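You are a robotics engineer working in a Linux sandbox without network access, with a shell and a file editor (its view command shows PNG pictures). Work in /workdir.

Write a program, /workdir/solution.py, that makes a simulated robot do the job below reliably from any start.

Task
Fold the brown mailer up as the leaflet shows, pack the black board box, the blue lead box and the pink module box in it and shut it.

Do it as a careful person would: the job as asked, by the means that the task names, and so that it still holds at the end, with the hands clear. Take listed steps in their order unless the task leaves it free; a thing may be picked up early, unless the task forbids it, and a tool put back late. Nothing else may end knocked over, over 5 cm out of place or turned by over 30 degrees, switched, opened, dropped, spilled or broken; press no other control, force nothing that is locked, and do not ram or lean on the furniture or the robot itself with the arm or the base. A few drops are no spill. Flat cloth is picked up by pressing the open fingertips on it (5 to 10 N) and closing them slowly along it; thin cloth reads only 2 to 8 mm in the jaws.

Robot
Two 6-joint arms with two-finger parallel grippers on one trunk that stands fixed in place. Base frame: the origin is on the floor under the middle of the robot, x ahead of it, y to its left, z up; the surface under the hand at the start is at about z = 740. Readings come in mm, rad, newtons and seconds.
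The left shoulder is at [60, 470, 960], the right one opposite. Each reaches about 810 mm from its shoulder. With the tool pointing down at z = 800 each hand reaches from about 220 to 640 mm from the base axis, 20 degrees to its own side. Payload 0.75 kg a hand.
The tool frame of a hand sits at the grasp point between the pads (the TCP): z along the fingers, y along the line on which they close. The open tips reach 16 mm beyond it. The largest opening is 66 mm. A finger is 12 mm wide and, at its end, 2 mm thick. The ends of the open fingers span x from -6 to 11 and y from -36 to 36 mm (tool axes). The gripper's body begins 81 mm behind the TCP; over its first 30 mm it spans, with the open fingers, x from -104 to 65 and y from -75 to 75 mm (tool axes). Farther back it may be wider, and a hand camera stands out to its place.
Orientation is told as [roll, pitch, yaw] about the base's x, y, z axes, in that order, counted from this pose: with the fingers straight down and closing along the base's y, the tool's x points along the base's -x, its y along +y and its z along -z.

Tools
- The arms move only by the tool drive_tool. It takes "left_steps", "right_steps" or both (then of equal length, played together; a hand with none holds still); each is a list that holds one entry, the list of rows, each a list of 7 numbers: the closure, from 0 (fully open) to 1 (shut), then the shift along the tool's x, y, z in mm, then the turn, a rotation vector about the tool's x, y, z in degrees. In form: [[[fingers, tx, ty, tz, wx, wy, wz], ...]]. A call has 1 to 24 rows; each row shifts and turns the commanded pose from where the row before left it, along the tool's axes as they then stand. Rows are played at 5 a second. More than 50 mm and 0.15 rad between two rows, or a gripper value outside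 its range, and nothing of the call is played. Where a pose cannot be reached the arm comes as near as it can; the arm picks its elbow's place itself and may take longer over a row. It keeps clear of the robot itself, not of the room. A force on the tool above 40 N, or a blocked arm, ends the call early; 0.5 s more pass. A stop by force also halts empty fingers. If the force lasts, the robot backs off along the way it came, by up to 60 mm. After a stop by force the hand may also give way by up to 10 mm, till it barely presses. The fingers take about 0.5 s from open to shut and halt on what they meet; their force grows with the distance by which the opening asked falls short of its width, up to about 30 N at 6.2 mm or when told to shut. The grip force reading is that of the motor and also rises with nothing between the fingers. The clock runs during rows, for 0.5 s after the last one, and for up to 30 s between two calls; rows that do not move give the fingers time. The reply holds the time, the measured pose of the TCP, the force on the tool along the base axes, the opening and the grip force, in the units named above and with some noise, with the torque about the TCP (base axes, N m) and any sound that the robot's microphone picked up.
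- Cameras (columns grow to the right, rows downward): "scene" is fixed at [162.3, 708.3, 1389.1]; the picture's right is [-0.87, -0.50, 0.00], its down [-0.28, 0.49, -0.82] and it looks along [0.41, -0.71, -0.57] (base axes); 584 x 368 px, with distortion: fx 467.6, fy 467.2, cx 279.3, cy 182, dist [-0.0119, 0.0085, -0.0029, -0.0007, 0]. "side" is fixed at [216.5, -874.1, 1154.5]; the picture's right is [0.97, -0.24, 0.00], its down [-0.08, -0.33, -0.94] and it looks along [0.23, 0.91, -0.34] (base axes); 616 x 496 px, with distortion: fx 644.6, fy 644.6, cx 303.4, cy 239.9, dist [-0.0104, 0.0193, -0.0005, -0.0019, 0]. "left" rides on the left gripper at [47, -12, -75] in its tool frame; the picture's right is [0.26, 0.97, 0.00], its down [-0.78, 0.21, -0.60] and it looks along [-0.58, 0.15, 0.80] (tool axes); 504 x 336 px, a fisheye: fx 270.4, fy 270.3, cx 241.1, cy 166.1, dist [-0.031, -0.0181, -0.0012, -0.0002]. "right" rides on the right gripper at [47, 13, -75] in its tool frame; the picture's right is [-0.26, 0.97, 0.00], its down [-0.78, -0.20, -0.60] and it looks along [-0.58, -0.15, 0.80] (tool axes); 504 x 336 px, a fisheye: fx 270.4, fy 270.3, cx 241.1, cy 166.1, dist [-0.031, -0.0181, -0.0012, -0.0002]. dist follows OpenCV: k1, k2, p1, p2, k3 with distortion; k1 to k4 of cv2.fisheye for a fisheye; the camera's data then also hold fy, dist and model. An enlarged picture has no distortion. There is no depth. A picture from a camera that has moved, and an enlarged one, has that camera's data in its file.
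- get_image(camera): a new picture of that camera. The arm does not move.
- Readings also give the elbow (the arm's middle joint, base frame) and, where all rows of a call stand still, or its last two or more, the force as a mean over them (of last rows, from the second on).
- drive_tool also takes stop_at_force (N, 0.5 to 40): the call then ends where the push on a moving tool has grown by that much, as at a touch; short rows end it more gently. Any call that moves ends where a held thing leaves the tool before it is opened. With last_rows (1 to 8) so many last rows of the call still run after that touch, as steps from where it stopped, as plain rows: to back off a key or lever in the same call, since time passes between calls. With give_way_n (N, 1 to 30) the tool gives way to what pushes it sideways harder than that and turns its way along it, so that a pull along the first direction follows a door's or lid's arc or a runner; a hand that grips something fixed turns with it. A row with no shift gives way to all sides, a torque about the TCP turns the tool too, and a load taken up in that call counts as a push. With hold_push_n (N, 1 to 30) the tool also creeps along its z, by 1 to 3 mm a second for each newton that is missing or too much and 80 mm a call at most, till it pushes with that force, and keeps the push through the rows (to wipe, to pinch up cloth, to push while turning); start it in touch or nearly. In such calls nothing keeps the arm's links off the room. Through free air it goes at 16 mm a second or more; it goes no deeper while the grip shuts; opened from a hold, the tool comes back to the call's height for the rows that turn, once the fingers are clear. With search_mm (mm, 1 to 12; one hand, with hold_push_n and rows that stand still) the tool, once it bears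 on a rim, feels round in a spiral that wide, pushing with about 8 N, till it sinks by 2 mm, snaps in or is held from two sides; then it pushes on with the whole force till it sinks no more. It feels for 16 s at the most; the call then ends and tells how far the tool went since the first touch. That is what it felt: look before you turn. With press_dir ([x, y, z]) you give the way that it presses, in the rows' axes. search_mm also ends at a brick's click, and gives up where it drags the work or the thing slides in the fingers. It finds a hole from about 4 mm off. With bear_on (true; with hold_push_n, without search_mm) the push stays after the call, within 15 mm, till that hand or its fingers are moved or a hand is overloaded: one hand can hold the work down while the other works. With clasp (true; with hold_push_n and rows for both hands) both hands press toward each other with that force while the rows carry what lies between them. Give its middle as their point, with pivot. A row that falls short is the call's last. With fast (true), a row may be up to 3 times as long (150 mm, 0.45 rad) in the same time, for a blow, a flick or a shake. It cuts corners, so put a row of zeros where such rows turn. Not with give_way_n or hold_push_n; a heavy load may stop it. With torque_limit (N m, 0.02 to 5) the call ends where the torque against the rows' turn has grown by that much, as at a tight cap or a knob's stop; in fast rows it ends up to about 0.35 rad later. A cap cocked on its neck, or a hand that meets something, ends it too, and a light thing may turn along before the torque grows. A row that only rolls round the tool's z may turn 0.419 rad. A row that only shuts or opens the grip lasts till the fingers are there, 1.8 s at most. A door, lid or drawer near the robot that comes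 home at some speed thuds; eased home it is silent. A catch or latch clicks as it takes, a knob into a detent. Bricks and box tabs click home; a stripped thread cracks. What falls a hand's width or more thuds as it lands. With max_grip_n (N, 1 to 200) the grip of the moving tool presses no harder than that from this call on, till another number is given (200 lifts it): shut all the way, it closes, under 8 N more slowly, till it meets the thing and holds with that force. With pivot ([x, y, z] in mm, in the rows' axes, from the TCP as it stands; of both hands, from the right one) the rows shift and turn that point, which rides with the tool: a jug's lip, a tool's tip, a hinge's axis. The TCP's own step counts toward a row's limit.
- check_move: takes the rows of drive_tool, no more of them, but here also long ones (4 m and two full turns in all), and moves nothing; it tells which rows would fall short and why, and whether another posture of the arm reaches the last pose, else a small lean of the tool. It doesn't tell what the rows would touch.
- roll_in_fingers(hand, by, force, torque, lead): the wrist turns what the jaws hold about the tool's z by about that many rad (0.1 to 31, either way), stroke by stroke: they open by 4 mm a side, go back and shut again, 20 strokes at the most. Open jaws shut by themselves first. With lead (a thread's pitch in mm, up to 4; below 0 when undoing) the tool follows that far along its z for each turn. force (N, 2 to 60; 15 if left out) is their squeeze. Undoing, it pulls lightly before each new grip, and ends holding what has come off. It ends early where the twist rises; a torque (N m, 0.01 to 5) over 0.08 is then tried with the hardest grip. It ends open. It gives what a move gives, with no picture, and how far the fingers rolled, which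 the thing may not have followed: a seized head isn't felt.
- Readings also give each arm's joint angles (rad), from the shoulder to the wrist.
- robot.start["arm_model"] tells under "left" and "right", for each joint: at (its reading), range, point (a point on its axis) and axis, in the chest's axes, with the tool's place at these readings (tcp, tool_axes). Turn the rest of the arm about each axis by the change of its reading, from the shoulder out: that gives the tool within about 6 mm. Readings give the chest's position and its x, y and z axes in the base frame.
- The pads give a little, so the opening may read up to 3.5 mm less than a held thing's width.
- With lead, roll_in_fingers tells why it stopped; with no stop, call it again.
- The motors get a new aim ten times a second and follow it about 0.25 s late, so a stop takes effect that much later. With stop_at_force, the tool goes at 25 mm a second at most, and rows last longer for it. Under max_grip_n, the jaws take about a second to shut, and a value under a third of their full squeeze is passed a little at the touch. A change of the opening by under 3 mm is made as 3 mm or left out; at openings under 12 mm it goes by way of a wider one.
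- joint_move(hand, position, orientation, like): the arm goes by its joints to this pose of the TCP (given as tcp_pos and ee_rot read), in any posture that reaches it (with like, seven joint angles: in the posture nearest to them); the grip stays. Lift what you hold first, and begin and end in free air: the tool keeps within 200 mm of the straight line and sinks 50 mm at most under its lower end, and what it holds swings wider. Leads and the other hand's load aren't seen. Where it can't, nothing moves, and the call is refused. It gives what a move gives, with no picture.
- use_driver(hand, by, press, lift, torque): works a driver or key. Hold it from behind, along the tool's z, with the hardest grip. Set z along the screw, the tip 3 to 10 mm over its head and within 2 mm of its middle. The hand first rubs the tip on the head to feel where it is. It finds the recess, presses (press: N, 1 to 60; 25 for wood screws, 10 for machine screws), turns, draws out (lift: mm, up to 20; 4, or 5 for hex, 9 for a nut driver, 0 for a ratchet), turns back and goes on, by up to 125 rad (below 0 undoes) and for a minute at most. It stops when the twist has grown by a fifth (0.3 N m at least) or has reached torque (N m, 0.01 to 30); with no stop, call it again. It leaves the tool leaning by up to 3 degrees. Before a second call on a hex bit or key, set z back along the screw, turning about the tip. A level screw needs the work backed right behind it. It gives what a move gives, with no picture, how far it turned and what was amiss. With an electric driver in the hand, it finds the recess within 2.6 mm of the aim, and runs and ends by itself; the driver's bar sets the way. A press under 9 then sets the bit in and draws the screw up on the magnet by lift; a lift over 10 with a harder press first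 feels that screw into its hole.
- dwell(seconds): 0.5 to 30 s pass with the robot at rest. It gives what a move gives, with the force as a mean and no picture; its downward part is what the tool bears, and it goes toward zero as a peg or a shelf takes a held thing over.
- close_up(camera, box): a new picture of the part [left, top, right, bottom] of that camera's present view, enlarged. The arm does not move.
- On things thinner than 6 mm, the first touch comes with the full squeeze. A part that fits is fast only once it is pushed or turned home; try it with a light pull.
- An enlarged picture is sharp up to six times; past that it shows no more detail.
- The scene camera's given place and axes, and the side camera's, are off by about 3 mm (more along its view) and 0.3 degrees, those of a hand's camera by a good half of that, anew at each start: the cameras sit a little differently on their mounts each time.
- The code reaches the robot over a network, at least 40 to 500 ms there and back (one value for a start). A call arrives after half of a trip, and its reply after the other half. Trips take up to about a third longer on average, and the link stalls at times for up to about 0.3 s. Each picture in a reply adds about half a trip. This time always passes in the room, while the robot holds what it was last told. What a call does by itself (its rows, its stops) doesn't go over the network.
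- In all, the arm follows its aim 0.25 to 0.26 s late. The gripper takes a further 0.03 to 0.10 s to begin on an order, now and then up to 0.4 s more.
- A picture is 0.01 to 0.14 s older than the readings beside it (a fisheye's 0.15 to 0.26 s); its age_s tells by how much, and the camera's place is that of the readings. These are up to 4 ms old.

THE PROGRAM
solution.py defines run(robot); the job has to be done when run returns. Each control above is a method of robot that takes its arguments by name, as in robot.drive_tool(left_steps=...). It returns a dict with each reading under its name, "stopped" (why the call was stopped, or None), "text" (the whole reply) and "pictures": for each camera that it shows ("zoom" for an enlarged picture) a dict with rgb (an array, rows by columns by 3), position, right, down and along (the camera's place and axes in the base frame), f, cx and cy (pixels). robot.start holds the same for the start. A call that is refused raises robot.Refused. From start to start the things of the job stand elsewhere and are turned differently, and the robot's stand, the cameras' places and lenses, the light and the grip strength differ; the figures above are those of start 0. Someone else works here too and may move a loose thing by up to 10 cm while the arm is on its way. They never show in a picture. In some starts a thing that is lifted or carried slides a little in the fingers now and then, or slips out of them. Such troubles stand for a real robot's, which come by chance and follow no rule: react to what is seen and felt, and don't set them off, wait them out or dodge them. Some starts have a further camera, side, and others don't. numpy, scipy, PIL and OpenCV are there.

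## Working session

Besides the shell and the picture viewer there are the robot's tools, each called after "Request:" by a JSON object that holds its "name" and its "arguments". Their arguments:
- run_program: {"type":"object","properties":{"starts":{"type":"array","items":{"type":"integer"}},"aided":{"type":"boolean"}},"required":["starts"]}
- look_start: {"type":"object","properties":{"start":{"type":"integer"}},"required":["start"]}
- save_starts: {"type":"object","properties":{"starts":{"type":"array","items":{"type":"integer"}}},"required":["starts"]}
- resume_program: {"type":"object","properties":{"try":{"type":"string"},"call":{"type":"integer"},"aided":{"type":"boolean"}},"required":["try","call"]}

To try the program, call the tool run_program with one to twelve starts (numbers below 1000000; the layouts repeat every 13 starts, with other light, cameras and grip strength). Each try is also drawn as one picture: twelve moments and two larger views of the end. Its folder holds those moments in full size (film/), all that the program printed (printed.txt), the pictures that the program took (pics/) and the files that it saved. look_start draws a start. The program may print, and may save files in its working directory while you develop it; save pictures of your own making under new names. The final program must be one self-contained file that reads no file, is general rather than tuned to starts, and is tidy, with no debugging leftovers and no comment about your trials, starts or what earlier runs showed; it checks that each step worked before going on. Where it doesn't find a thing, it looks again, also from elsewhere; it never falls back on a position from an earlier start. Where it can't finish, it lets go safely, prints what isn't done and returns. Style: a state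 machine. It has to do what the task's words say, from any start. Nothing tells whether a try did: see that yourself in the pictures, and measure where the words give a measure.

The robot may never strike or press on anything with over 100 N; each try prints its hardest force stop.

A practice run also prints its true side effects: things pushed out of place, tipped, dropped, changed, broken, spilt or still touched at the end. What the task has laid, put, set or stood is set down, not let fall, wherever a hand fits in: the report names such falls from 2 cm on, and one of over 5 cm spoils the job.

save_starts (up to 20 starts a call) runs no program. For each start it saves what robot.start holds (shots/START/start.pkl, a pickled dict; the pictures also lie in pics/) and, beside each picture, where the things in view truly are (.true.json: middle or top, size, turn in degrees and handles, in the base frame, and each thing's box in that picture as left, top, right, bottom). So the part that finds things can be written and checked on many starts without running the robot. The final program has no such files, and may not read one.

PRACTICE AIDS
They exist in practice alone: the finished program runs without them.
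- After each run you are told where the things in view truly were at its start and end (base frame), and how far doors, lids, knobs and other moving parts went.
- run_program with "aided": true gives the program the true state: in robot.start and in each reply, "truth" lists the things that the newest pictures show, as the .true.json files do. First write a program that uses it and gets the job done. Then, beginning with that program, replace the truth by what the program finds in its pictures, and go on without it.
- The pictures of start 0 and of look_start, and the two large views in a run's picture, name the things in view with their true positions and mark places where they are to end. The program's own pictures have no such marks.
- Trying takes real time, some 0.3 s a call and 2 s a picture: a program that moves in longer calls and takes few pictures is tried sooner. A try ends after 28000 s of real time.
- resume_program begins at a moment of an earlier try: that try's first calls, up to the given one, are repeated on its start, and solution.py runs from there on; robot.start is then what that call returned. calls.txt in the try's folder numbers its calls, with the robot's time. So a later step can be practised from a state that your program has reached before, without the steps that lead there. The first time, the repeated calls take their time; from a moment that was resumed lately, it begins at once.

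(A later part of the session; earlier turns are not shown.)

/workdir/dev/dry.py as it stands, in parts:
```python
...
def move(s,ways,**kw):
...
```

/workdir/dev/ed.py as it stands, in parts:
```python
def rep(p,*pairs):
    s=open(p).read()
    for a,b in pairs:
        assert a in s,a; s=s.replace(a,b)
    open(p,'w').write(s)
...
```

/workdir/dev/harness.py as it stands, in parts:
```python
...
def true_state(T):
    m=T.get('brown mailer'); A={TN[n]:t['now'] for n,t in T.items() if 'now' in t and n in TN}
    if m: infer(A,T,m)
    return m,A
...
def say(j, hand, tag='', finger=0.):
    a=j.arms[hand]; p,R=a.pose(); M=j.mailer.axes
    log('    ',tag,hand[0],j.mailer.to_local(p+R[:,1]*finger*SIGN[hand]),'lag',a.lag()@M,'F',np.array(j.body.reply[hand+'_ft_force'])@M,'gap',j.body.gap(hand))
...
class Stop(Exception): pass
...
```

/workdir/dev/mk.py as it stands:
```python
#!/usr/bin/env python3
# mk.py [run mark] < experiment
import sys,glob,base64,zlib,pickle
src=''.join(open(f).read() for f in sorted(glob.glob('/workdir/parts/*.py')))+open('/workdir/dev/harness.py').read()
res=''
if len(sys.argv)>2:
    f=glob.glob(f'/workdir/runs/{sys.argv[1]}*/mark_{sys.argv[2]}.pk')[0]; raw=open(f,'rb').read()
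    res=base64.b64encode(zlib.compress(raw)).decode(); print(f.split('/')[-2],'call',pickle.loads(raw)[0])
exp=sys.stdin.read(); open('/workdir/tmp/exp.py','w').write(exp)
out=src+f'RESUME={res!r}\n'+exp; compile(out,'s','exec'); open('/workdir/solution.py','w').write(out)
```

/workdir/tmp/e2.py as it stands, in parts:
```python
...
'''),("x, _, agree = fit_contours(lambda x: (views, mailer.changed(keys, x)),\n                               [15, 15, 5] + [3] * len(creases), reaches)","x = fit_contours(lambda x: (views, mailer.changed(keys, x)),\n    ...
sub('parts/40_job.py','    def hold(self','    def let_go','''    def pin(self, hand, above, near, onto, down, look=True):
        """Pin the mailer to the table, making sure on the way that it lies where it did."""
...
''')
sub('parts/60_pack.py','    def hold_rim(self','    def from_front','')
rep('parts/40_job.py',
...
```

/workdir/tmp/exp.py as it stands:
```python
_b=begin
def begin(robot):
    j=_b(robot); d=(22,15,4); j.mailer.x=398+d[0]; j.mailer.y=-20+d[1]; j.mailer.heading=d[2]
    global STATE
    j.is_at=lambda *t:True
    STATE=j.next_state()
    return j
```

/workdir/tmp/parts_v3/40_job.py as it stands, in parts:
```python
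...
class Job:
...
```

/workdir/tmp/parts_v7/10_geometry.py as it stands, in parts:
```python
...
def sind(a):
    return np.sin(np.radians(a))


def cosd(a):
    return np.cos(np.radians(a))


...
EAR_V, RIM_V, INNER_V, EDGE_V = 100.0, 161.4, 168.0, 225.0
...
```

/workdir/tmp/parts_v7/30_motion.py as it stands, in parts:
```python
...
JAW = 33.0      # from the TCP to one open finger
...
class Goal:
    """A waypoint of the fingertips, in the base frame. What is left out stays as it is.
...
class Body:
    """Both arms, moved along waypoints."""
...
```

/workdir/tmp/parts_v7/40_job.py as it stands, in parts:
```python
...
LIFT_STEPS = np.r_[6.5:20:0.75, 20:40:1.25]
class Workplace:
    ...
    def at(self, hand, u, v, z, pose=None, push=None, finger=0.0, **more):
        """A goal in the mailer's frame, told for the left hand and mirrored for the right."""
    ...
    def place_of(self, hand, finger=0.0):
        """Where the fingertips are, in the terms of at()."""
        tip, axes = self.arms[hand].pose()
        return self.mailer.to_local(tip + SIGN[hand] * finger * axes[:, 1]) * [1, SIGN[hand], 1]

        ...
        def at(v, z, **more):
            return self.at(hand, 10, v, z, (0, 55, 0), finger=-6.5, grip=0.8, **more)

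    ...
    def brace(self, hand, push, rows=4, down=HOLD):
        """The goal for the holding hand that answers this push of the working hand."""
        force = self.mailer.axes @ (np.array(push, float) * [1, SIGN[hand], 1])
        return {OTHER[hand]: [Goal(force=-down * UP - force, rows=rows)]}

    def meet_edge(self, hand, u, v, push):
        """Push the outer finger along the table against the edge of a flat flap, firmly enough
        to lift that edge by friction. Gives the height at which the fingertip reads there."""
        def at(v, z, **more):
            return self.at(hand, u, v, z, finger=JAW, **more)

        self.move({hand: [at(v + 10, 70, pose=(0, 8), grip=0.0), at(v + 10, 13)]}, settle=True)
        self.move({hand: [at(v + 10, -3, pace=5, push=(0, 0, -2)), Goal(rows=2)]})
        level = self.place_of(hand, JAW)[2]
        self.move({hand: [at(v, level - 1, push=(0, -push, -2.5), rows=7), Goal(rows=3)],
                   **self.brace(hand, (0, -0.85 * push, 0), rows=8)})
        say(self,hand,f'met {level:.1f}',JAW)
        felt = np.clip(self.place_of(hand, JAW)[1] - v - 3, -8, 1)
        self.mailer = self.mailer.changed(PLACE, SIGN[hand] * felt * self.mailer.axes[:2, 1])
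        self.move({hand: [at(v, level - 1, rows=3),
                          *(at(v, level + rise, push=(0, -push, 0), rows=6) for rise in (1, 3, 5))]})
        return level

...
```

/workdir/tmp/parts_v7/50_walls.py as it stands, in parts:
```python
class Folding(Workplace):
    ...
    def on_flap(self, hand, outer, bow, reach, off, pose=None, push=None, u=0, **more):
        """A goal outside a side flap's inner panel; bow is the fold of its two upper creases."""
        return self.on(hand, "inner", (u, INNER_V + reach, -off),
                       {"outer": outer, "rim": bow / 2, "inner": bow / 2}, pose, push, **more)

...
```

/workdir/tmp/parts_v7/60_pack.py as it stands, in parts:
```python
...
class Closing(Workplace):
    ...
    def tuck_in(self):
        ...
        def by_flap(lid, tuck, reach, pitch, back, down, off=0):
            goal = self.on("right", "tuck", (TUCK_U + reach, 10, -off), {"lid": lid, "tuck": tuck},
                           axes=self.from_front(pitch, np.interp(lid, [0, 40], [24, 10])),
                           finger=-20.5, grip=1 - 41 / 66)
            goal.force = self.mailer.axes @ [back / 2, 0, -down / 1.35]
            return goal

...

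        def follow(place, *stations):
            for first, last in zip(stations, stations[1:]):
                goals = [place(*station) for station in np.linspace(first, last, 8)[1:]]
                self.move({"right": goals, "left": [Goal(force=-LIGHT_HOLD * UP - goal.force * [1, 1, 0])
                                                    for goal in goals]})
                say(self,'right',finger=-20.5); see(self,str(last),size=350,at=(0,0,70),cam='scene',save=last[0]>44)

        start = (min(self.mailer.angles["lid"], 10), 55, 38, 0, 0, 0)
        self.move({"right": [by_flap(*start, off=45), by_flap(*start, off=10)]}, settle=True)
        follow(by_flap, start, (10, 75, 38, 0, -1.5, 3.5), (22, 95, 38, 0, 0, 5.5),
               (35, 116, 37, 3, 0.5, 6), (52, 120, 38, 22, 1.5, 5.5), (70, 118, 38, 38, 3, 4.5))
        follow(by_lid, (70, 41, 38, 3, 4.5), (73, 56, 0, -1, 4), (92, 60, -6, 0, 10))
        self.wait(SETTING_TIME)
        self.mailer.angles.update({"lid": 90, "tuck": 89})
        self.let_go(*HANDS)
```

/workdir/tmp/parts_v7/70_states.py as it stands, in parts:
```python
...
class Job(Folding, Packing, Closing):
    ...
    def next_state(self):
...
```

```bash
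cd /workdir; python3 - <<'E'
import sys; sys.path.insert(0,'dev')
from ed import rep
rep('parts/60_pack.py',("""        start = (min(self.mailer.angles["lid"], 10), 55, 38, 0, 0, 0)
        self.move({"right": [by_flap(*start, off=45), by_flap(*start, off=10)]}, settle=True)
""","""        lid = np.clip(self.mailer.angles["lid"], 0, 10)
        start = (lid, 55, 38, 0, 0, 0)
        self.move({"right": [by_flap(lid, 55, 38, 8, 0, 0, off=45), by_flap(*start, off=10)]}, settle=True)
"""))
E
cat <<'E' | python3 dev/mk.py 078_start34 ears_right1
_b=begin
def begin(robot):
    j=_b(robot); d=(24,20,4); j.mailer.x=398+d[0]; j.mailer.y=-20+d[1]; j.mailer.heading=d[2]
    global STATE
    j.is_at=lambda *t:True
    STATE=j.next_state()
    return j
E
python3 dev/dry.py -b | grep "spare\|FAIL\|BODY" | cut -c1-120; echo "" | python3 dev/mk.py
```

```text
078_start34 call 375
hold:1030>pin:1022 lBODY-lid[2-2/3 0]
hold:1030>pin:1023 lBODY-lid[0-4/5 0] lBODY-LFE[2-4/5 6]
do_ears:2003>fold_ear:1397 lBODY-lid[0-10/11 0] lBODY-LFE[0-10/11 6]
do_ears:2003>fold_ear:1398 lBODY-lid[0-26/27 0] lBODY-LFE[0-26/27 6] rBODY-RW[18-26/27 0] rBODY-lid[20-26/27 2] rBODY-tu
do_ears:2003>fold_ear:1402 lBODY-lid[0-7/11 0] lBODY-LFE[0-7/11 6] rBODY-lid[0-3/11 2] rBODY-tuck[0-1/11 3] rBODY-RW[0-4
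do_ears:2003>fold_ear:1397 lBODY-lid[0-8/9 0] lBODY-LFE[0-8/9 6]
do_ears:2003>fold_ear:1398 low 13 lBODY-lid[0-26/27 0] lBODY-LFE[0-26/27 6] rBODY-RW[19-26/27 0] rBODY-lid[24-26/27 0]
do_ears:2003>fold_ear:1402 low 13 lBODY-lid[0-7/11 0] lBODY-LFE[0-7/11 6] rBODY-lid[0-1/11 0] rBODY-RW[0-4/11 0]
do_ears:2005>reach_out:1052 lBODY-lid[0-5/55 0] lBODY-LFE[0-1/55 6]
hold:1030>pin:1022 rBODY-lid[2-2/3 0]
hold:1030>pin:1023 rBODY-lid[0-4/5 0]
do_ears:2003>fold_ear:1397 rBODY-lid[0-10/11 0]
do_ears:2003>fold_ear:1398 rBODY-lid[0-26/27 0] lBODY-LW[17-26/27 0] lBODY-lid[20-26/27 2] lBODY-tuck[23-26/27 1]
do_ears:2003>fold_ear:1402 lBODY-lid[0-3/11 2] lBODY-tuck[0-1/11 3] lBODY-LW[0-5/11 0] rBODY-lid[0-7/11 0]
do_ears:2003>fold_ear:1397 rBODY-lid[0-8/9 0]
do_ears:2003>fold_ear:1398 low 13 rBODY-lid[0-26/27 0] lBODY-LW[17-26/27 0] lBODY-lid[24-26/27 0]
do_ears:2003>fold_ear:1402 low 13 lBODY-lid[0-1/11 0] lBODY-LW[0-6/11 0] rBODY-lid[0-7/11 0]
do_ears:2005>reach_out:1052 rBODY-lid[0-5/55 0]
hold:1030>pin:1022 lBODY-lid[2-2/3 0] lBODY-LW[2-2/3 4]
hold:1030>pin:1023 lBODY-lid[0-4/5 0] lBODY-LW[0-4/5 4]
start_flap:1412>meet_edge:1103 lBODY-lid[0-9/10 0] lBODY-LW[0-9/10 4]
do_side_wall:2012>start_flap:1418 lBODY-lid[0-33/34 0] lBODY-LW[0-33/34 5]
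do_side_wall:2012>start_flap:1421 lBODY-lid[0-5/6 0] lBODY-LW[0-5/6 5]
do_side_wall:2017>raise_side_wall:1437 jump 20 lBODY-lid[0-5/6 0] lBODY-LW[0-5/6 5]
do_side_wall:2017>raise_side_wall:1438 lBODY-lid[0-4/5 0] lBODY-LW[0-4/5 5]
do_side_wall:2017>raise_side_wall:1439 lBODY-lid[0-29/30 0] lBODY-LW[0-29/30 5]
do_side_wall:2017>raise_side_wall:1442 lBODY-lid[0-8/9 0] lBODY-LW[0-8/9 5]
raise_side_wall:1443>bend_rim:1453 lBODY-lid[0-3/4 0] lBODY-LW[0-3/4 5]
raise_side_wall:1443>bend_rim:1456 lBODY-lid[0-19/20 0] lBODY-LW[0-19/20 5]
raise_side_wall:1443>bend_rim:1458 lBODY-lid[0-19/20 0] lBODY-LW[0-19/20 5]
raise_side_wall:1443>bend_rim:1464 lBODY-lid[0-14/15 0] lBODY-LW[0-14/15 5]
do_side_wall:2022>roll_side_wall:1487 lBODY-lid[0-3/4 0] lBODY-LW[0-3/4 5]
do_side_wall:2022>roll_side_wall:1490 lBODY-lid[0-20/21 0] lBODY-LW[0-20/21 5]
do_side_wall:2022>roll_side_wall:1495 hands 23 rBODY-lid[1-4/8 5]
do_side_wall:2023>lock_side_wall:1504 hands 18 rBODY-RI[0-0/9 6]
do_side_wall:2023>lock_side_wall:1512 hands 31 rBODY-RI[7-17/18 0]
do_side_wall:2023>lock_side_wall:1516 hands 24 rBODY-RI[0-5/7 0]
do_side_wall:2023>lock_side_wall:1521 hands 25 rBODY-lid[2-2/9 6] rBODY-tuck[3-3/9 5]
do_side_wall:2026>reach_out:1052 lBODY-lid[0-5/54 0] lBODY-LW[0-3/54 5]
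hold:1030>pin:1022 rBODY-lid[2-2/3 0] rBODY-RW[2-2/3 5]
hold:1030>pin:1023 rBODY-lid[0-4/5 0] rBODY-RW[0-4/5 6]
start_flap:1412>meet_edge:1103 rBODY-lid[0-9/10 0] rBODY-RW[0-9/10 6]
do_side_wall:2012>start_flap:1418 rBODY-lid[0-33/34 0]
do_side_wall:2012>start_flap:1421 rBODY-lid[0-5/6 0]
do_side_wall:2017>raise_side_wall:1437 jump 23 rBODY-lid[0-4/5 0]
do_side_wall:2017>raise_side_wall:1438 rBODY-lid[0-4/5 0]
do_side_wall:2017>raise_side_wall:1439 rBODY-lid[0-29/30 0]
do_side_wall:2017>raise_side_wall:1442 rBODY-lid[0-8/9 0]
raise_side_wall:1443>bend_rim:1453 rBODY-lid[0-3/4 0]
raise_side_wall:1443>bend_rim:1456 rBODY-lid[0-19/20 0]
raise_side_wall:1443>bend_rim:1458 rBODY-lid[0-19/20 0]
raise_side_wall:1443>bend_rim:1464 jump 18 rBODY-lid[0-14/15 0]
do_side_wall:2022>roll_side_wall:1487 rBODY-lid[0-3/4 0]
do_side_wall:2022>roll_side_wall:1490 hands 34 rBODY-lid[0-20/21 0]
do_side_wall:2022>roll_side_wall:1495 hands 21 lBODY-lid[1-4/8 5]
do_side_wall:2023>lock_side_wall:1504 hands 19 lBODY-LI[0-0/9 6]
do_side_wall:2023>lock_side_wall:1512 hands 19 lBODY-LI[7-17/18 0]
do_side_wall:2023>lock_side_wall:1516 hands 19 lBODY-LI[0-5/7 0]
do_side_wall:2023>lock_side_wall:1521 hands 23 lBODY-lid[2-2/9 6] lBODY-tuck[3-3/9 5]
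do_side_wall:2026>reach_out:1052 rBODY-lid[0-5/54 0] rBODY-RW[2-3/54 6]
do_pack:2032>spread:1732 jump 14 rBODY-tuck[37-37/38 0]
do_pack:2032>spread:1734 rBODY-tuck[0-1/2 1] rBODY-lid[1-1/2 2]
lower:1622>sink:1615 rBODY-lid[0-2/3 2]
lower:1622>sink:1615 rBODY-lid[0-2/3 2]
lower:1622>sink:1615 rBODY-lid[0-3/4 2]
do_pack:2032>spread:1736 jump 14 rBODY-lid[0-17/28 1] rBODY-tuck[17-19/28 0]
DRY FAIL Trouble('the place [ 511. -122.  847.] is out of reach') [('run', 2170), ('work', 1861), ('oops', 2151), ('work
```

Request:
{"name": "run_program", "arguments": {"starts": [106], "aided": true}}

```text
start 106: the program ran to its end; ended at 2478 s after 1128 calls; force stops 4, the hardest at 43 N; side effects: none; picture: runs/080_start106/film.png
truly, at the start (base frame, mm): brown mailer middle [335.0, -128.0, 741.0], turned -59.0 degrees; black board box middle [342.0, -472.0, 749.0], turned 70.0 degrees; brown mailer inside top [339.0, -126.0, 743.0], turned -59.0 degrees; blue lead box middle [451.0, 279.0, 750.0], turned -8.0 degrees; pink module box middle [538.0, -342.0, 757.0], turned -135.0 degrees; brown mailer left back ear middle [344.0, 22.0, 741.0], turned to 0.0 degrees (shut 90.0, open 0.0); brown mailer left outer wall middle [268.0, -14.0, 741.0], turned to -0.0 degrees (shut 90.0, open 0.0); brown mailer left lid wing middle [425.0, 56.0, 741.0], turned to 0.0 degrees (shut 90.0, open 0.0); brown mailer left wall top middle [252.0, 14.0, 741.0], turned to 0.0 degrees (shut 90.0, open 0.0); brown mailer back wall middle [409.0, -85.0, 741.0], turned to -0.0 degrees (shut 90.0, open 0.0); brown mailer left inner wall middle [235.0, 41.0, 741.0], turned to 0.0 degrees (shut 90.0, open 0.0); brown mailer lid middle [481.0, -42.0, 741.0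], turned to -0.0 degrees (shut 90.0, open 0.0); brown mailer right inner wall middle [435.0, -298.0, 741.0], turned to 0.0 degrees (shut 90.0, open 0.0); brown mailer right front ear middle [326.0, -279.0, 741.0], turned to -0.0 degrees (shut 90.0, open 0.0); brown mailer left front ear middle [200.0, -64.0, 741.0], turned to -0.0 degrees (shut 90.0, open 0.0); brown mailer right wall top middle [419.0, -270.0, 741.0], turned to 0.0 degrees (shut 90.0, open 0.0)
truly, at the end (base frame, mm): brown mailer middle [410.0, -19.0, 741.0], turned -85.0 degrees; black board box middle [415.0, -74.0, 752.0], turned 8.0 degrees; brown mailer inside top [414.0, -19.0, 743.0], turned -85.0 degrees; blue lead box middle [412.0, 39.0, 753.0], turned -3.0 degrees; brown mailer left wall top middle [402.0, 81.0, 799.0], turned to 94.8 degrees (shut 90.0, open 0.0); brown mailer right wall top middle [419.0, -119.0, 799.0], turned to 92.9 degrees (shut 90.0, open 0.0); brown mailer left front ear middle [370.0, 78.0, 769.0], turned to 89.5 degrees (shut 90.0, open 0.0); brown mailer left lid wing middle [403.0, 72.0, 776.0], turned to 92.2 degrees (shut 90.0, open 0.0); brown mailer left outer wall middle [401.0, 84.0, 771.0], turned to 89.5 degrees (shut 90.0, open 0.0); brown mailer right front ear middle [387.0, -122.0, 769.0], turned to 89.5 degrees (shut 90.0, open 0.0); brown mailer left inner wall middle [402.0, 77.0, 770.0], turned to 84.4 degrees (shut 90.0, open 0.0); brown mailer right lid wing middle [419.0, -111.0, 776.0], turned to 90.2 degrees (shut 90.0, open 0.0); brown mailer right outer wall middle [419.0, -122.0, 771.0], turned to 89.5 degrees (shut 90.0, open 0.0); brown mailer right inner wall middle [418.0, -115.0, 771.0], turned to 86.4 degrees (shut 90.0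, open 0.0); brown mailer left back ear middle [433.0, 83.0, 769.0], turned to 89.5 degrees (shut 90.0, open 0.0); brown mailer lid middle [411.0, -19.0, 797.0], turned to 91.5 degrees (shut 90.0, open 0.0)
truly, parts that move: brown mailer left back ear turns from 90 (shut) to 0 (open) degrees: 0 at the start, -75.8 to 146.6 on the way, 89.5 at the end; brown mailer left outer wall turns from 90 (shut) to 0 (open) degrees: -0 at the start, -0.1 to 90.5 on the way, 89.5 at the end; brown mailer left lid wing turns from 90 (shut) to 0 (open) degrees: 0 at the start, 0 to 154.4 on the way, 92.2 at the end; brown mailer left wall top turns from 90 (shut) to 0 (open) degrees: 0 at the start, -0.8 to 98.8 on the way, 94.8 at the end; brown mailer back wall turns from 90 (shut) to 0 (open) degrees: -0 at the start, -0.1 to 161.4 on the way, 91.3 at the end; brown mailer left inner wall turns from 90 (shut) to 0 (open) degrees: 0 at the start, 0 to 110.5 on the way, 84.4 at the end; brown mailer lid turns from 90 (shut) to 0 (open) degrees: -0 at the start, -11.1 to 91.5 on the way, 91.5 at the end; brown mailer right inner wall turns from 90 (shut) to 0 (open) degrees: 0 at the start, 0 to 109.5 on the way, 86.4 at the end
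trouble: the arm was stopped: stopped in row 4 (right hand): the force on the tool passed its limit at 40 N (the readings are from after the stop); the commanded pose is now the measured one
trouble: the arm was stopped: stopped in row 4 (right hand): the force on the tool passed its limit at 40 N (the readings are from after the stop); the commanded pose is now the measured one
trouble: the arm was stopped: stopped in row 3 (right hand): the force on the tool passed its limit at 40 N (the readings are from after the stop); the commanded pose is now the measured one
trouble: the side flap has stayed flat
trouble: the arm was stopped: stopped in row 5 (right hand): the force on the tool passed its limit at 43 N (the readings are from after the stop); the commanded pose is now the measured one
ALL DONE
recover2 recover3 ears_right2 ears_left2 recover4 side_wall_right2 recover5 side_wall_right3 .. lid1
```

```bash
cd /workdir; grep -n "MARK\|TROUBLE\|^LOOK" runs/080_start106/log.txt | cut -c1-210 | sed -e 's/the arm was stopped: //; s/the force on the tool passed its limit at//; s/(the readings are from after the stop); the commanded pose is now the measured one//' | head -60
```

```text
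1:MARK survey1 0 t=0
5:MARK search1 27 t=27
10:MARK clear_pink1 32 t=38
21:MARK clear_blue1 56 t=83
36:LOOK 105 343 -130 30.9 err 8.0 -2.0 -0.1 |
37:MARK centre_3301 105 t=152
44:LOOK 135 329 -33 3.6 err 7.4 -1.7 0.6 |
45:MARK handle1 135 t=192
51:LOOK 168 332 -35 4.2 err 7.0 -1.3 0.2 RW=31(31) |
52:MARK centre_3302 168 t=256
59:LOOK 197 332 -23 1.3 err 7.1 -1.3 0.3 |
60:MARK back_wall1 197 t=296
66:LOOK 226 326 -19 2.8 err 6.7 -2.0 -0.2 front=16(18) | RW=38
68:LOOK 258 331 -21 0.6 err 7.5 -0.8 0.6 front=17(18) back=92(146) lid=-1(-1) LBE=-44(-43) LW=1(0) RBE=-44(-43) RW=-8(-8) |
69:MARK centre_3981 258 t=460
75:TROUBLE stopped in row 4 (right hand):  40 N  ['do_centre', 'sl
76:MARK recover1 278 t=508
77:LOOK 294 340 -23 0.1 err 7.5 -1.6 0.1 |
78:MARK centre_3982 294 t=528
84:TROUBLE stopped in row 4 (right hand):  40 N  ['do_centre', 'sl
85:MARK recover2 315 t=558
86:LOOK 331 352 -24 0.0 err 7.0 -1.6 0.0 |
87:MARK centre_3983 331 t=578
93:TROUBLE stopped in row 3 (right hand):  40 N  ['do_centre', 'sl
94:MARK recover3 352 t=608
95:LOOK 368 357 -24 -0.3 err 7.0 -1.2 0.7 |
96:MARK centre_3984 368 t=628
103:LOOK 398 393 -20 0.3 err 7.4 -1.2 0.3 |
104:MARK front_wall1 398 t=666
123:LOOK 437 402 -22 4.6 err 6.9 -1.5 0.6 front=96(96) back=92(92) LFE=-42(-42) RFE=-41(-42) |
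124:MARK ears_right1 437 t=773
129:LOOK 479 402 -23 4.8 err 6.8 -0.8 0.8 front=88(88) back=91(90) RFE=71(73) RBE=85(86) |
130:MARK ears_right2 479 t=897
135:LOOK 515 405 -27 4.9 err 6.9 -1.6 -0.1 front=89(88) back=90(90) RFE=89(90) RBE=84(84) |
136:MARK ears_left1 515 t=991
141:LOOK 559 406 -26 4.9 err 7.0 -1.7 -0.1 front=86(86) back=90(89) LFE=75(75) LBE=88(88) |
142:MARK ears_left2 559 t=1117
147:LOOK 588 408 -24 4.8 err 6.6 -1.6 0.8 front=86(86) back=90(89) LFE=74(75) LBE=88(88) |
148:MARK side_wall_right1 588 t=1176
154:LOOK 620 408 -24 4.8 err 6.6 -1.6 0.8 RO=1(0) RR=-11(-0) RI=15(2) |
155:TROUBLE the side flap has stayed flat ['do_side_wall']
156:MARK recover4 620 t=1255
157:LOOK 637 408 -24 4.9 err 7.0 -1.3 -0.1 RO=0(0) RR=-10(-0) RI=13(2) |
158:MARK side_wall_right2 637 t=1292
164:LOOK 669 407 -24 4.6 err 7.0 -1.7 0.6 RO=2(1) RR=-16(1) RI=27(9) |
166:TROUBLE stopped in row 5 (right hand):  43 N  ['do_side_wall',
167:MARK recover5 674 t=1390
168:LOOK 691 407 -24 4.6 err 7.0 -1.7 0.6 RO=2(1) RR=-14(1) RI=24(9) |
169:MARK side_wall_right3 691 t=1417
175:LOOK 722 407 -24 4.4 err 6.8 -1.0 0.4 RO=0(0) RR=-2(1) RI=18(15) |
179:LOOK 738 407 -24 4.6 err 7.5 -1.3 0.6 RO=44(90) RR=60(58) RI=14(16) |
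187:LOOK 769 408 -26 4.3 err 6.7 -1.2 0.3 RO=90(90) front=88(88) back=89(89) | RBE=90 RI=86 RR=93
188:MARK side_wall_left1 769 t=1658
194:LOOK 802 408 -25 4.2 err 7.0 -1.1 0.2 LO=1(0) LR=-14(1) LI=32(17) | RBE=90 RI=86 RR=93
198:LOOK 821 408 -24 4.1 err 6.2 -0.4 0.1 LO=49(90) LR=52(58) LI=24(18) | LFE=90 RBE=90 RI=86 RR=93
206:LOOK 850 410 -23 4.1 err 7.0 -1.3 0.1 LO=90(90) front=89(89) back=90(89) | LFE=90 LI=86 RBE=90 RI=86 RR=93
207:MARK pack_black1 850 t=1898
225:LOOK 900 412 -22 4.0 err 6.8 -1.1 -0.0 | LFE=90 LI=86 RBE=90 RI=86 RR=93
227:MARK pack_blue1 900 t=1989
245:LOOK 944 412 -22 4.0 err 6.8 -1.0 -0.0 | LFE=90 LI=86 RBE=90 RI=86 RR=93
```

```bash
cd /workdir; sed -n '2,4p;38,43p;46,50p;70,75p;79,84p;97,102p;149,153p;159,166p;170,174p;189,193p' runs/080_start106/log.txt | cut -c1-230 | sed -e 's/the arm was stopped: //; s/the force on the tool passed its limit at//; s/(the readings are from after the stop); the commanded pose is now the measured one//' | grep -v glance | grep -v GLANCE; grep -h "^survey" runs/078*/log.txt | cut -c1-200
```

```text
survey 0.7708027958869934 2208 [array([-1.6, -0.5, -0.2,  4.3, -0.2,  2.6]), array([-0.2,  0. , -0.4,  0.1, -1.4,  1.6])]
     drew l [122.3 225.4   4.8] lag [ 2.5 -0.1  3.8] F [-1.8 -2.4  5.3] gap 0.0
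     drew r [-50.9 -71.    4.3] lag [ 3.8 -4.7  3.3] F [ 2.5 -4.3  7.9] gap 0.0
     met 1.5 r [ 177.1 -142.     1.9] lag [ 0.1 -1.1  1.9] F [ -7.5 -14.7  11. ] gap 66.1
   ! 278 ['stopped in row 4 (right hand):  40 N (the readings are from after the stop); the commanded pose is now the me']
TROUBLE stopped in row 4 (right hand):  40 N  ['do_centre', 'slide', 'move', 'play']
   ! 315 ['stopped in row 4 (right hand):  40 N (the readings are from after the stop); the commanded pose is now the me']
TROUBLE stopped in row 4 (right hand):  40 N  ['do_centre', 'slide', 'move', 'play']
     drew l [ 33.8 196.5   5. ] lag [-6.2 -2.9  4. ] F [-10.5   2.6  21. ] gap 0.0
     drew r [  37.9 -192.8    4. ] lag [-4.1 -2.2  3. ] F [-11.3  -4.6  22.8] gap 0.0
     met 1.4 r [  -1.4 -235.8    1.4] lag [ -0.3 -10.8   0.8] F [-10.1 -20.3  26.2] gap 66.1
     met 2.0 r [   1.  -236.3    1.5] lag [  2.4 -11.3   0.3] F [ -7.  -19.8  25.3] gap 66.1
LOOK 669 407 -24 4.6 err 7.0 -1.7 0.6 RO=2(1) RR=-16(1) RI=27(9) |
   ! 674 ['stopped in row 5 (right hand):  43 N (the readings are from after the stop); the commanded pose is now the me']
TROUBLE stopped in row 5 (right hand):  43 N  ['do_side_wall', 'raise_side_wall', 'mov
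     met 2.0 r [   0.7 -228.8    1.9] lag [ 2.  -3.9  1.2] F [ -2.3 -10.   10.2] gap 66.1
     met 3.1 l [ -0.1 224.7   2.4] lag [ 0.5 -0.2  0.7] F [-1.5 11.2  5.2] gap 66.1
survey 0.8399904370307922 2347 [array([ 1.2,  0.2, -0.3, -2.2, -3. , -3.1]), array([-0.7,  0.2, -0.6,  0.5,  0.4,  2.5])]
survey 0.8060495257377625 2420 [array([ 1.1,  0.2, -0.2, -3.4,  1.4, -1.1]), array([ 1.6,  0.6, -0.8, -3.6,  1.8,  1.6])]
survey 0.8692949414253235 2164 [array([ 0.8, -0. ,  0.2, -2.9, -1.7, -2.7]), array([-0.2,  0. , -0.1,  0.3, -0.7,  1. ])]
survey 0.8139678239822388 2205 [array([-0.3, -0.3, -0.2,  3.1,  0.5, -2.2]), array([-0.3, -0.2,  0.4, -1.3,  1.8,  1.1])]
survey 0.7897372245788574 2428 [array([-0.2, -0.3,  0. ,  1.3, -0.5, -0.7]), array([-2.3, -0.3, -0.1,  5.2,  0.7, -4.5])]
survey 0.8390886783599854 2191 [array([-1. , -0.5,  0.4,  2.4, -0.9,  6.4]), array([ 0. , -0.2,  0.2, -0.3, -0.7,  0.6])]
```

```bash
cd /workdir; for d in runs/078* runs/074* runs/080*; do echo "$d"; grep -h " met .* r " $d/log.txt | head -3 | sed 's/gap.*//; s/  */ /g' | tr '\n' '|'; echo;  grep -h " met .* l " $d/log.txt | head -1 | sed 's/gap.*//; s/  */ /g'| tr '\n' '|'; grep -h "drew" $d/log.txt | tail -2 | sed 's/gap.*//; s/  */ /g; s/\[[^]]*\] lag//' | tr '\n' '|'; echo; done
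```

```text
runs/078_start33
 met -0.8 r [ 175.4 -140.8 -0.4] lag [-1.5 0.1 2. ] F [ -8.4 -15. 12.6] | met 0.1 r [ -1.7 -231.6 0.2] lag [-0.1 -6.6 1.1] F [ -7.6 -15.6 17.7] |
 met 0.9 l [ -3.6 223.6 0.8] lag [-3.1 -1.4 1.3] F [-3.4 11.9 4.8] | drew l  [-0.2 -1.3 2.9] F [-4.7 -0.1 10.1] | drew r  [ 2.5 -0.7 2.5] F [ 5.3 -0.6 5.1] |
runs/078_start34
 met -1.0 r [ 176.7 -141.2 -1.1] lag [-0.3 -0.3 1.5] F [ -7.5 -14. 10.3] | met -0.1 r [ 2. -229.8 -0. ] lag [ 3.3 -4.8 1.2] F [ -4.2 -13.2 13.9] |
 met 0.6 l [ -7.2 223.4 0.9] lag [-6.5 -1.6 1.5] F [-3.1 11.1 5.4] | drew l  [-0.5 -0.8 2.6] F [-6.6 4. 13. ] | drew r  [ 3.8 -3.2 2.1] F [ 5.6 -1.8 4.8] |
runs/078_start40
 met 0.1 r [ 175.7 -142. -0.5] lag [-1.4 -1. 0.8] F [ -8.3 -15.1 9.5] | met -0.2 r [ -1.1 -233.1 -0.4] lag [ 0.2 -8.1 0.7] F [ -6. -15.3 15. ] |
 met 0.3 l [ -0.8 226. 0.4] lag [0.1 1. 1.3] F [-3.8 13.8 12.3] | drew l  [4.2 2.7 2.1] F [-2.8 1.8 8. ] | drew r  [0.5 0.1 2.2] F [-7.6 -3.1 13.6] |
runs/078_start42
 met 1.4 r [ 176.2 -140.2 1.2] lag [-1. 0.7 1.4] F [ -5.1 -14.7 8.9] | met 1.1 r [ 0.8 -229.6 0.6] lag [ 2.2 -4.7 0.7] F [ -6.5 -13.1 14.3] |
 met 1.7 l [ -0.7 225.9 1.6] lag [0.1 1. 1.3] F [-3.4 13.9 8.4] | drew l  [-1.5 -4.4 3.1] F [-7.1 2.5 14.6] | drew r  [ 3.9 -3.7 3. ] F [ 5. -1.9 5.4] |
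runs/078_start43
 met 3.3 r [ 176.8 -141.7 2.6] lag [-0.4 -0.7 0.6] F [ -3.9 -13.9 7.4] | met 2.7 r [ 0. -223.7 2.4] lag [0.5 1.3 0.9] F [-1.4 -8.4 7.5] |
 met 2.3 l [ -2. 224.5 2.5] lag [-1. -0.5 1.5] F [-2.9 13.7 9.5] | drew l  [-3.2 -4. 4.2] F [-5.7 -0.1 16.1] | drew r  [ 5.6 -4.7 4.6] F [ 4.4 -2.4 6.7] |
runs/078_start44
 met 0.6 r [ 177.2 -142. 0.7] lag [ 0.1 -1.1 1.5] F [ -8. -17.3 10.6] | met 1.4 r [ 177. -139.3 0.6] lag [-0.2 1.6 0.9] F [ -7.6 -15.6 11.1] | met 0.4 r [ -0.1 -223.9 1. ] lag [1.2 1. 2.1] F [ -7.8 -14.3 16.2] |
 met 1.9 l [ -1.6 224.8 2. ] lag [-0.9 -0.2 1.3] F [-2.1 14.3 7.4] | drew l  [-2. -2.4 3.7] F [-6.9 0.7 13.3] | drew r  [ 5.7 -1.8 2.8] F [ 5.4 -1.6 6.7] |
runs/074_start25
 met 0.0 r [ 178.5 -140.5 1. ] lag [1.4 0.4 2.6] F [ -6.9 -13.9 10.9] | met 0.9 r [ -0.6 -224.5 0.9] lag [0.2 0.5 1.1] F [ -3.1 -10.3 9.9] |
 met -0.6 l [ 1.2 226.1 -0.1] lag [2.3 1.2 2. ] F [-4.6 13.9 15.2] | drew l  [-2.6 -0.4 1. ] F [-5.5 1.9 10.5] | drew r  [ 4.2 -4.2 2.4] F [ 4.6 -1. 6.9] |
runs/074_start26
 met 1.4 r [ 176.7 -139.9 0.9] lag [-0.4 1.1 1. ] F [ -3.3 -12.1 9.9] | met 0.6 r [ -0.3 -228. 0.9] lag [ 1.2 -3. 1.3] F [ -6.3 -13.8 14.3] |
 met 0.9 l [ -1.6 225.8 0.5] lag [-0.9 0.9 0.9] F [-4. 15. 7.7] | drew l  [-9.8 -0.7 -0.3] F [ 0.8 -1.1 3.7] | drew r  [ 0.8 -8.5 0.5] F [ 6.8 -1.3 8.6] |
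runs/074_start28
 met 1.9 r [ 176.9 -142.6 1.5] lag [-0.2 -1.7 1.1] F [ -6.5 -14.2 9.4] | met 1.6 r [ 1.6 -224.1 1.9] lag [2.4 0.9 1.5] F [-3. -8.1 6.5] |
 met 1.7 l [ -1.9 226.9 1.4] lag [-0.9 2. 0.9] F [-2.5 14.1 8.3] | drew l  [-0.2 -3.4 4. ] F [-5.8 1. 12.9] | drew r  [ 4. -3.5 3.1] F [6.1 0.3 5. ] |
runs/074_start33
 met 0.5 r [ 175.7 -141.3 1.1] lag [-1.3 -0.4 2.2] F [ -7.2 -16.5 10.2] | met 1.0 r [ -3.7 -222.5 0.9] lag [-3.2 2.5 1. ] F [ -2.5 -10.8 4. ] |
 met 1.3 l [ -5.9 223.3 0.8] lag [-5.3 -1.7 0.8] F [-2.9 10.8 2.3] | drew l  [-1.9 -2.8 3.4] F [-5.9 2.4 11.4] | drew r  [ 1.2 -1.3 2.5] F [5.3 0.7 3.8] |
runs/074_start34
 met -0.3 r [ 178.1 -138.8 -0.5] lag [1.2 2.1 1.6] F [ -6.8 -13.1 11. ] | met 0.2 r [ 3.6 -233.3 0.1] lag [ 4.9 -8.3 0.8] F [ -3.1 -15.3 16.2] |
 met 1.8 l [ -4.7 224.3 1.7] lag [-4.4 -0.7 1.1] F [-1.9 11.5 1.8] | drew l  [ 0.1 -0.8 3.1] F [-4.9 1.5 10.7] | drew r  [ 6.7 -4.3 2.5] F [ 5. -0.6 5.3] |
runs/074_start40
 met -0.7 r [ 176.2 -142.4 -0.6] lag [-0.9 -1.5 1.5] F [ -7.3 -15.9 9.4] | met 0.3 r [ 1. -234.5 0. ] lag [ 2.2 -9.5 0.6] F [ -5.4 -16. 16.9] |
 drew l  [-0.5 -1. 2.2] F [ 3.7 -2. 5.4] | drew r  [ 2.7 -0.9 2.2] F [5.4 1.1 5.4] |
runs/080_start106
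 met 1.5 r [ 177.1 -142. 1.9] lag [ 0.1 -1.1 1.9] F [ -7.5 -14.7 11. ] | met 1.4 r [ -1.4 -235.8 1.4] lag [ -0.3 -10.8 0.8] F [-10.1 -20.3 26.2] | met 2.0 r [ 1. -236.3 1.5] lag [ 2.4 -11.3 0.3] F [ -7. -19.8 25.3] |
 met 3.1 l [ -0.1 224.7 2.4] lag [ 0.5 -0.2 0.7] F [-1.5 11.2 5.2] | drew l  [-6.2 -2.9 4. ] F [-10.5 2.6 21. ] | drew r  [-4.1 -2.2 3. ] F [-11.3 -4.6 22.8] |
```

```bash
cd /workdir; for d in runs/078* runs/074*; do awk '/MARK centre_3981/{f=1} f&&/drew/{print; n++} n==2{exit}' $d/log.txt | sed 's/gap.*//; s/  */ /g' | tr '\n' '|'; awk '/MARK centre_3981/{f=1} f&&/^LOOK/{print $3,$4,$5; exit}' $d/log.txt; done
```

```text
 drew l [ 62.6 208.7 3. ] lag [3.7 2.6 2. ] F [-4.3 0.7 11.6] | drew r [ 58.9 -184.4 3.5] lag [-1.5 -0.5 2.5] F [-9.6 -4.2 17.2] |394 -21 0.2
 drew l [ 50.5 197. 3.7] lag [-1.2 -2. 2.7] F [-6.5 2.2 11.6] | drew r [ 56.9 -190.1 3. ] lag [-0.4 0.9 2. ] F [-8.7 -2.4 15.1] |396 -20 0.3
 drew l [ 54.1 201. 3.1] lag [4.2 2.7 2.1] F [-2.8 1.8 8. ] | drew r [ 64.1 -191.4 3.2] lag [0.5 0.1 2.2] F [-7.6 -3.1 13.6] |397 -18 -0.6
 drew l [ 61.6 193.6 3.9] lag [-1.4 -3.9 2.9] F [-8.7 2.4 16.1] | drew r [ 64.8 -192.8 3.3] lag [ 0.7 -0.2 2.3] F [-8.1 -2.9 14.4] |396 -20 0.8
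 drew l [ 49.6 203.4 5. ] lag [ 2.7 -0.5 4. ] F [-4. 1.3 11.5] | drew r [ 60.5 -186.3 4.7] lag [-0.1 -0.4 3.7] F [-9.2 -3.7 17.1] |399 -21 0.0
 drew l [ 64.9 191.2 5.2] lag [-1.8 -2.5 4.2] F [-8.1 3.7 15.3] | drew r [ 56.9 -194.7 3.6] lag [4.4 1.3 2.6] F [-4.6 -1.2 13. ] |395 -21 1.4
 drew l [ 66. 197.7 2.7] lag [-3. -1. 1.7] F [-6.8 3.4 11.7] | drew r [ 55.4 -194.3 3. ] lag [ 4.8 -3.4 2. ] F [-4.8 -1.6 13.9] |395 -21 1.9
 drew l [ 58.2 192.5 3.7] lag [-0.1 -1.8 2.7] F [-6. 3.2 11.9] | drew r [ 53.6 -196.4 3.6] lag [ 0.8 -0.7 2.6] F [-8.8 -0.9 16.6] |397 -20 0.5
 drew l [ 58.8 198.6 4.7] lag [4.1 0.7 3.7] F [-3.7 1.9 11.1] | drew r [ 59.5 -193. 4.3] lag [-1.2 -0.9 3.3] F [-10.1 -5.2 19. ] |396 -19 -0.3
 drew l [ 58.9 202.6 4.1] lag [-2.1 -1.2 3.1] F [-7.7 2.2 13.4] | drew r [ 61.7 -186.2 3.4] lag [-0.7 0. 2.4] F [-8.6 -3.6 13.9] |396 -20 0.5
 drew l [ 49.6 198.9 3.7] lag [ 0.1 -0.1 2.7] F [-6.8 1.7 12.8] | drew r [ 57.2 -190.8 2.9] lag [1.1 0.1 1.9] F [-9.2 -3. 18. ] |398 -19 0.1
 drew l [ 45.7 205. 2.6] lag [4.2 2.1 1.6] F [-3.8 0.1 9.4] | drew r [ 63.8 -186.8 2.5] lag [-0.8 -0.4 1.5] F [-8.1 -3.8 16.8] |401 -20 -0.5
```

```bash
cd /workdir; python3 - <<'E'
import sys; sys.path.insert(0,'dev')
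from ed import rep
rep('parts/40_job.py',("""        self.move({hand: [at(v, level - 1, push=(0, -push, -2.5), rows=7), Goal(rows=3)],
                   **self.brace(hand, (0, -0.85 * push, 0), rows=8)})
        say(self,hand,f'met {level:.1f}',JAW)
""","""        for rise in np.arange(-1, 5, 1.2):      # a fingertip that sticks on the table is eased
            self.move({hand: [at(v, level + rise, push=(0, -push, -2.5), rows=7), Goal(rows=3)],
                       **self.brace(hand, (0, -0.85 * push, 0), rows=8)})
            say(self,hand,f'met {level:.1f}',JAW)
            if self.place_of(hand, JAW)[1] < v + 4:
                break
"""))
E
cat <<'E' | python3 dev/mk.py 080_start106 side_wall_right1
def raise_(s,h): raise Stop('x')
Job.raise_side_wall=raise_
UNTIL='recover'
_r=run
def run(robot):
    _r(robot); print(*[l[:100] for l in open('log.txt') if 'met' in l or 'LOOK' in l])
E
```

```text
080_start106 call 588
```

Request:
{"name": "resume_program", "arguments": {"try": "080_start106", "call": 588, "aided": true}}

```text
start 106: the program ran to its end; ended at 1251 s after 35 calls; force stops 3, the hardest at 40 N; side effects: sample mailer is still touched; picture: runs/081_start106/film.png
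truly, at the start (base frame, mm): brown mailer middle [335.0, -128.0, 741.0], turned -59.0 degrees; black board box middle [342.0, -472.0, 749.0], turned 70.0 degrees; brown mailer inside top [339.0, -126.0, 743.0], turned -59.0 degrees; blue lead box middle [451.0, 279.0, 750.0], turned -8.0 degrees; pink module box middle [538.0, -342.0, 757.0], turned -135.0 degrees; brown mailer left back ear middle [344.0, 22.0, 741.0], turned to 0.0 degrees (shut 90.0, open 0.0); brown mailer left outer wall middle [268.0, -14.0, 741.0], turned to -0.0 degrees (shut 90.0, open 0.0); brown mailer left lid wing middle [425.0, 56.0, 741.0], turned to 0.0 degrees (shut 90.0, open 0.0); brown mailer left wall top middle [252.0, 14.0, 741.0], turned to 0.0 degrees (shut 90.0, open 0.0); brown mailer back wall middle [409.0, -85.0, 741.0], turned to -0.0 degrees (shut 90.0, open 0.0); brown mailer left inner wall middle [235.0, 41.0, 741.0], turned to 0.0 degrees (shut 90.0, open 0.0); brown mailer lid middle [481.0, -42.0, 741.0], turned to -0.0 degrees (shut 90.0, open 0.0); brown mailer right inner wall middle [435.0, -298.0, 741.0], turned to 0.0 degrees (shut 90.0, open 0.0); brown mailer right front ear middle [326.0, -279.0, 741.0], turned to -0.0 degrees (shut 90.0, open 0.0); brown mailer left front ear middle [200.0, -64.0, 741.0], turned to -0.0 degrees (shut 90.0, open 0.0); brown mailer right wall top middle [419.0, -270.0, 741.0], turned to 0.0 degrees (shut 90.0, open 0.0)
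truly, at the end (base frame, mm): brown mailer middle [401.0, -22.0, 741.0], turned -85.0 degrees; black board box middle [342.0, -472.0, 749.0], turned 70.0 degrees; brown mailer inside top [404.0, -22.0, 743.0], turned -85.0 degrees; blue lead box middle [483.0, 329.0, 750.0], turned 11.0 degrees; pink module box middle [546.0, -419.0, 757.0], turned 6.0 degrees; brown mailer left front ear middle [358.0, 81.0, 771.0], turned to 74.7 degrees (shut 90.0, open 0.0); brown mailer left back ear middle [424.0, 81.0, 769.0], turned to 87.4 degrees (shut 90.0, open 0.0); brown mailer front wall middle [342.0, -27.0, 770.0], turned to 85.9 degrees (shut 90.0, open 0.0); brown mailer back wall middle [457.0, -18.0, 771.0], turned to 89.4 degrees (shut 90.0, open 0.0); brown mailer left outer wall middle [390.0, 110.0, 742.0], turned to 0.0 degrees (shut 90.0, open 0.0); brown mailer left wall top middle [387.0, 142.0, 742.0], turned to 0.3 degrees (shut 90.0, open 0.0); brown mailer lid middle [458.0, -17.0, 854.0], turned to -0.3 degrees (shut 90.0, open 0.0); brown mailer left lid wing middle [449.0, 95.0, 855.0], turned to 0.2 degrees (shut 90.0, open 0.0); brown mailer left inner wall middle [385.0, 174.0, 742.0], turned to 0.1 degrees (shut 90.0, open 0.0); brown mailer right front ear middle [375.0, -124.0, 771.0], turned to 90.0 degrees (shut 90.0, open 0.0); brown mailer right back ear middle [441.0, -122.0, 769.0], turned to 84.2 degrees (shut 90.0, open 0.0)
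truly, parts that move: brown mailer left back ear turns from 90 (shut) to 0 (open) degrees: 0 at the start, -75.8 to 146.6 on the way, 87.4 at the end; brown mailer left outer wall turns from 90 (shut) to 0 (open) degrees: -0 at the start, -0.1 to 2.8 on the way, 0 at the end; brown mailer left lid wing turns from 90 (shut) to 0 (open) degrees: 0 at the start, 0 to 0.3 on the way, 0.2 at the end; brown mailer left wall top turns from 90 (shut) to 0 (open) degrees: 0 at the start, -0.8 to 0.5 on the way, 0.3 at the end; brown mailer back wall turns from 90 (shut) to 0 (open) degrees: -0 at the start, -0.1 to 161.4 on the way, 89.4 at the end; brown mailer left inner wall turns from 90 (shut) to 0 (open) degrees: 0 at the start, 0 to 0.9 on the way, 0.1 at the end; brown mailer lid turns from 90 (shut) to 0 (open) degrees: -0 at the start, -11.1 to 26.4 on the way, -0.3 at the end; brown mailer right inner wall turns from 90 (shut) to 0 (open) degrees: 0 at the start, 0 to 19.4 on the way, 7.7 at the end
trouble: the side flap has stayed flat
recover4 .. recover4
     met 1.4 r [  -2.6 -236.6    1. ] lag [ -1.6 -11.6   0.2] F [-12.3 -22.7  30. ] gap 66.1
      met 1.4 r [  -2.9 -234.     1.4] lag [-1.5 -9.  -0.2] F [ -6.  -14.7  16.3] gap 66.1
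      met 1.4 r [  -3.2 -224.8    1.5] lag [-2.4  0.1 -1. ] F [ -4.5 -12.    4.1] gap 66.1
 LOOK 623 407 -23 4.9 err 6.3 -1.2 -0.1 RO=0(0) RR=-3(1) RI=12(8) |
```

```bash
cd /workdir; cat > tmp/e_flap.py <<'E'
SEE=True
def raise_(s,h): raise Stop('x')
Job.raise_side_wall=raise_
UNTIL='recover'
def tell(s,hand,tag):
    s.body.robot.get_image(camera=hand); T=s.body.robot.truth
    A=true_state(T)[1]; say(s,hand,f"Z {tag} I={A.get(hand+' inner',-9):.0f} R={A.get(hand+' rim',-9):.0f} O={A.get(hand+' outer',-9):.0f}",JAW)
_m=Body.move
def start_flap(self, hand):
        level = self.meet_edge(hand, 0, EDGE_V, 4); tell(self,hand,'met')
        def edge(a, push):
            return self.on_flap(hand, 0, a, EDGE_V - INNER_V, -level * cosd(a), (0, 8),
                                push * np.array([0, -cosd(min(a, 15)), sind(min(a, 15))]), finger=JAW)
        for part in np.array_split(LIFT_STEPS,6):
            self.move({hand: [edge(a, 4) for a in part]}); tell(self,hand,part[-1])
        raise Stop('y')
Job.start_flap=start_flap
_r=run
def run(robot):
    _r(robot); print(*[l[4:110].replace('  ',' ')+'\n' for l in open('log.txt') if 'met' in l or ' Z ' in l])
E
python3 dev/mk.py 080_start106 side_wall_right1 < tmp/e_flap.py
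```

```text
080_start106 call 588
```

Request:
{"name": "resume_program", "arguments": {"try": "080_start106", "call": 588, "aided": true}}

```text
start 106: the program ran to its end; ended at 1212 s after 22 calls; force stops 1, the hardest at 40 N; side effects: sample mailer is still touched; picture: runs/082_start106/film.png
truly, at the start (base frame, mm): brown mailer middle [335.0, -128.0, 741.0], turned -59.0 degrees; black board box middle [342.0, -472.0, 749.0], turned 70.0 degrees; brown mailer inside top [339.0, -126.0, 743.0], turned -59.0 degrees; blue lead box middle [451.0, 279.0, 750.0], turned -8.0 degrees; pink module box middle [538.0, -342.0, 757.0], turned -135.0 degrees; brown mailer left back ear middle [344.0, 22.0, 741.0], turned to 0.0 degrees (shut 90.0, open 0.0); brown mailer left outer wall middle [268.0, -14.0, 741.0], turned to -0.0 degrees (shut 90.0, open 0.0); brown mailer left lid wing middle [425.0, 56.0, 741.0], turned to 0.0 degrees (shut 90.0, open 0.0); brown mailer left wall top middle [252.0, 14.0, 741.0], turned to 0.0 degrees (shut 90.0, open 0.0); brown mailer back wall middle [409.0, -85.0, 741.0], turned to -0.0 degrees (shut 90.0, open 0.0); brown mailer left inner wall middle [235.0, 41.0, 741.0], turned to 0.0 degrees (shut 90.0, open 0.0); brown mailer lid middle [481.0, -42.0, 741.0], turned to -0.0 degrees (shut 90.0, open 0.0); brown mailer right inner wall middle [435.0, -298.0, 741.0], turned to 0.0 degrees (shut 90.0, open 0.0); brown mailer right front ear middle [326.0, -279.0, 741.0], turned to -0.0 degrees (shut 90.0, open 0.0); brown mailer left front ear middle [200.0, -64.0, 741.0], turned to -0.0 degrees (shut 90.0, open 0.0); brown mailer right wall top middle [419.0, -270.0, 741.0], turned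 to 0.0 degrees (shut 90.0, open 0.0)
truly, at the end (base frame, mm): brown mailer middle [401.0, -23.0, 741.0], turned -86.0 degrees; black board box middle [342.0, -472.0, 749.0], turned 70.0 degrees; brown mailer inside top [405.0, -23.0, 743.0], turned -86.0 degrees; blue lead box middle [483.0, 329.0, 750.0], turned 11.0 degrees; pink module box middle [546.0, -419.0, 757.0], turned 6.0 degrees; brown mailer right inner wall middle [417.0, -219.0, 742.0], turned to 0.1 degrees (shut 90.0, open 0.0); brown mailer right wall top middle [414.0, -187.0, 742.0], turned to -0.1 degrees (shut 90.0, open 0.0); brown mailer left back ear middle [425.0, 80.0, 769.0], turned to 87.5 degrees (shut 90.0, open 0.0); brown mailer left front ear middle [358.0, 80.0, 771.0], turned to 74.7 degrees (shut 90.0, open 0.0); brown mailer right outer wall middle [412.0, -155.0, 742.0], turned to 0.0 degrees (shut 90.0, open 0.0); brown mailer front wall middle [343.0, -28.0, 770.0], turned to 85.9 degrees (shut 90.0, open 0.0); brown mailer back wall middle [458.0, -19.0, 771.0], turned to 89.4 degrees (shut 90.0, open 0.0); brown mailer left outer wall middle [391.0, 109.0, 742.0], turned to 0.0 degrees (shut 90.0, open 0.0); brown mailer right back ear middle [441.0, -123.0, 769.0], turned to 84.2 degrees (shut 90.0, open 0.0); brown mailer right front ear middle [376.0, -125.0, 771.0], turned to 90.0 degrees (shut 90.0, open 0.0); brown mailer left wall top middle [388.0, 141.0, 742.0], turned to 0.3 degrees (shut 90.0, open 0.0)
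truly, parts that move: brown mailer left back ear turns from 90 (shut) to 0 (open) degrees: 0 at the start, 0 to 87.5 on the way, 87.5 at the end; brown mailer left outer wall turns from 90 (shut) to 0 (open) degrees: -0 at the start, -0 to -0 on the way, 0 at the end; brown mailer left lid wing turns from 90 (shut) to 0 (open) degrees: 0 at the start, 0 to 0.2 on the way, 0.2 at the end; brown mailer left wall top turns from 90 (shut) to 0 (open) degrees: 0 at the start, 0 to 0.3 on the way, 0.3 at the end; brown mailer back wall turns from 90 (shut) to 0 (open) degrees: -0 at the start, -0 to 89.4 on the way, 89.4 at the end; brown mailer left inner wall turns from 90 (shut) to 0 (open) degrees: 0 at the start, 0 to 0.1 on the way, 0.1 at the end; brown mailer lid turns from 90 (shut) to 0 (open) degrees: -0 at the start, -0.4 to -0 on the way, -0.4 at the end; brown mailer right inner wall turns from 90 (shut) to 0 (open) degrees: 0 at the start, 0 to 0.1 on the way, 0.1 at the end
trouble: the arm was stopped: stopped in row 10 (right hand): the force on the tool passed its limit at 40 N (the readings are from after the stop); the commanded pose is now the measured one
recover4 .. recover4
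```

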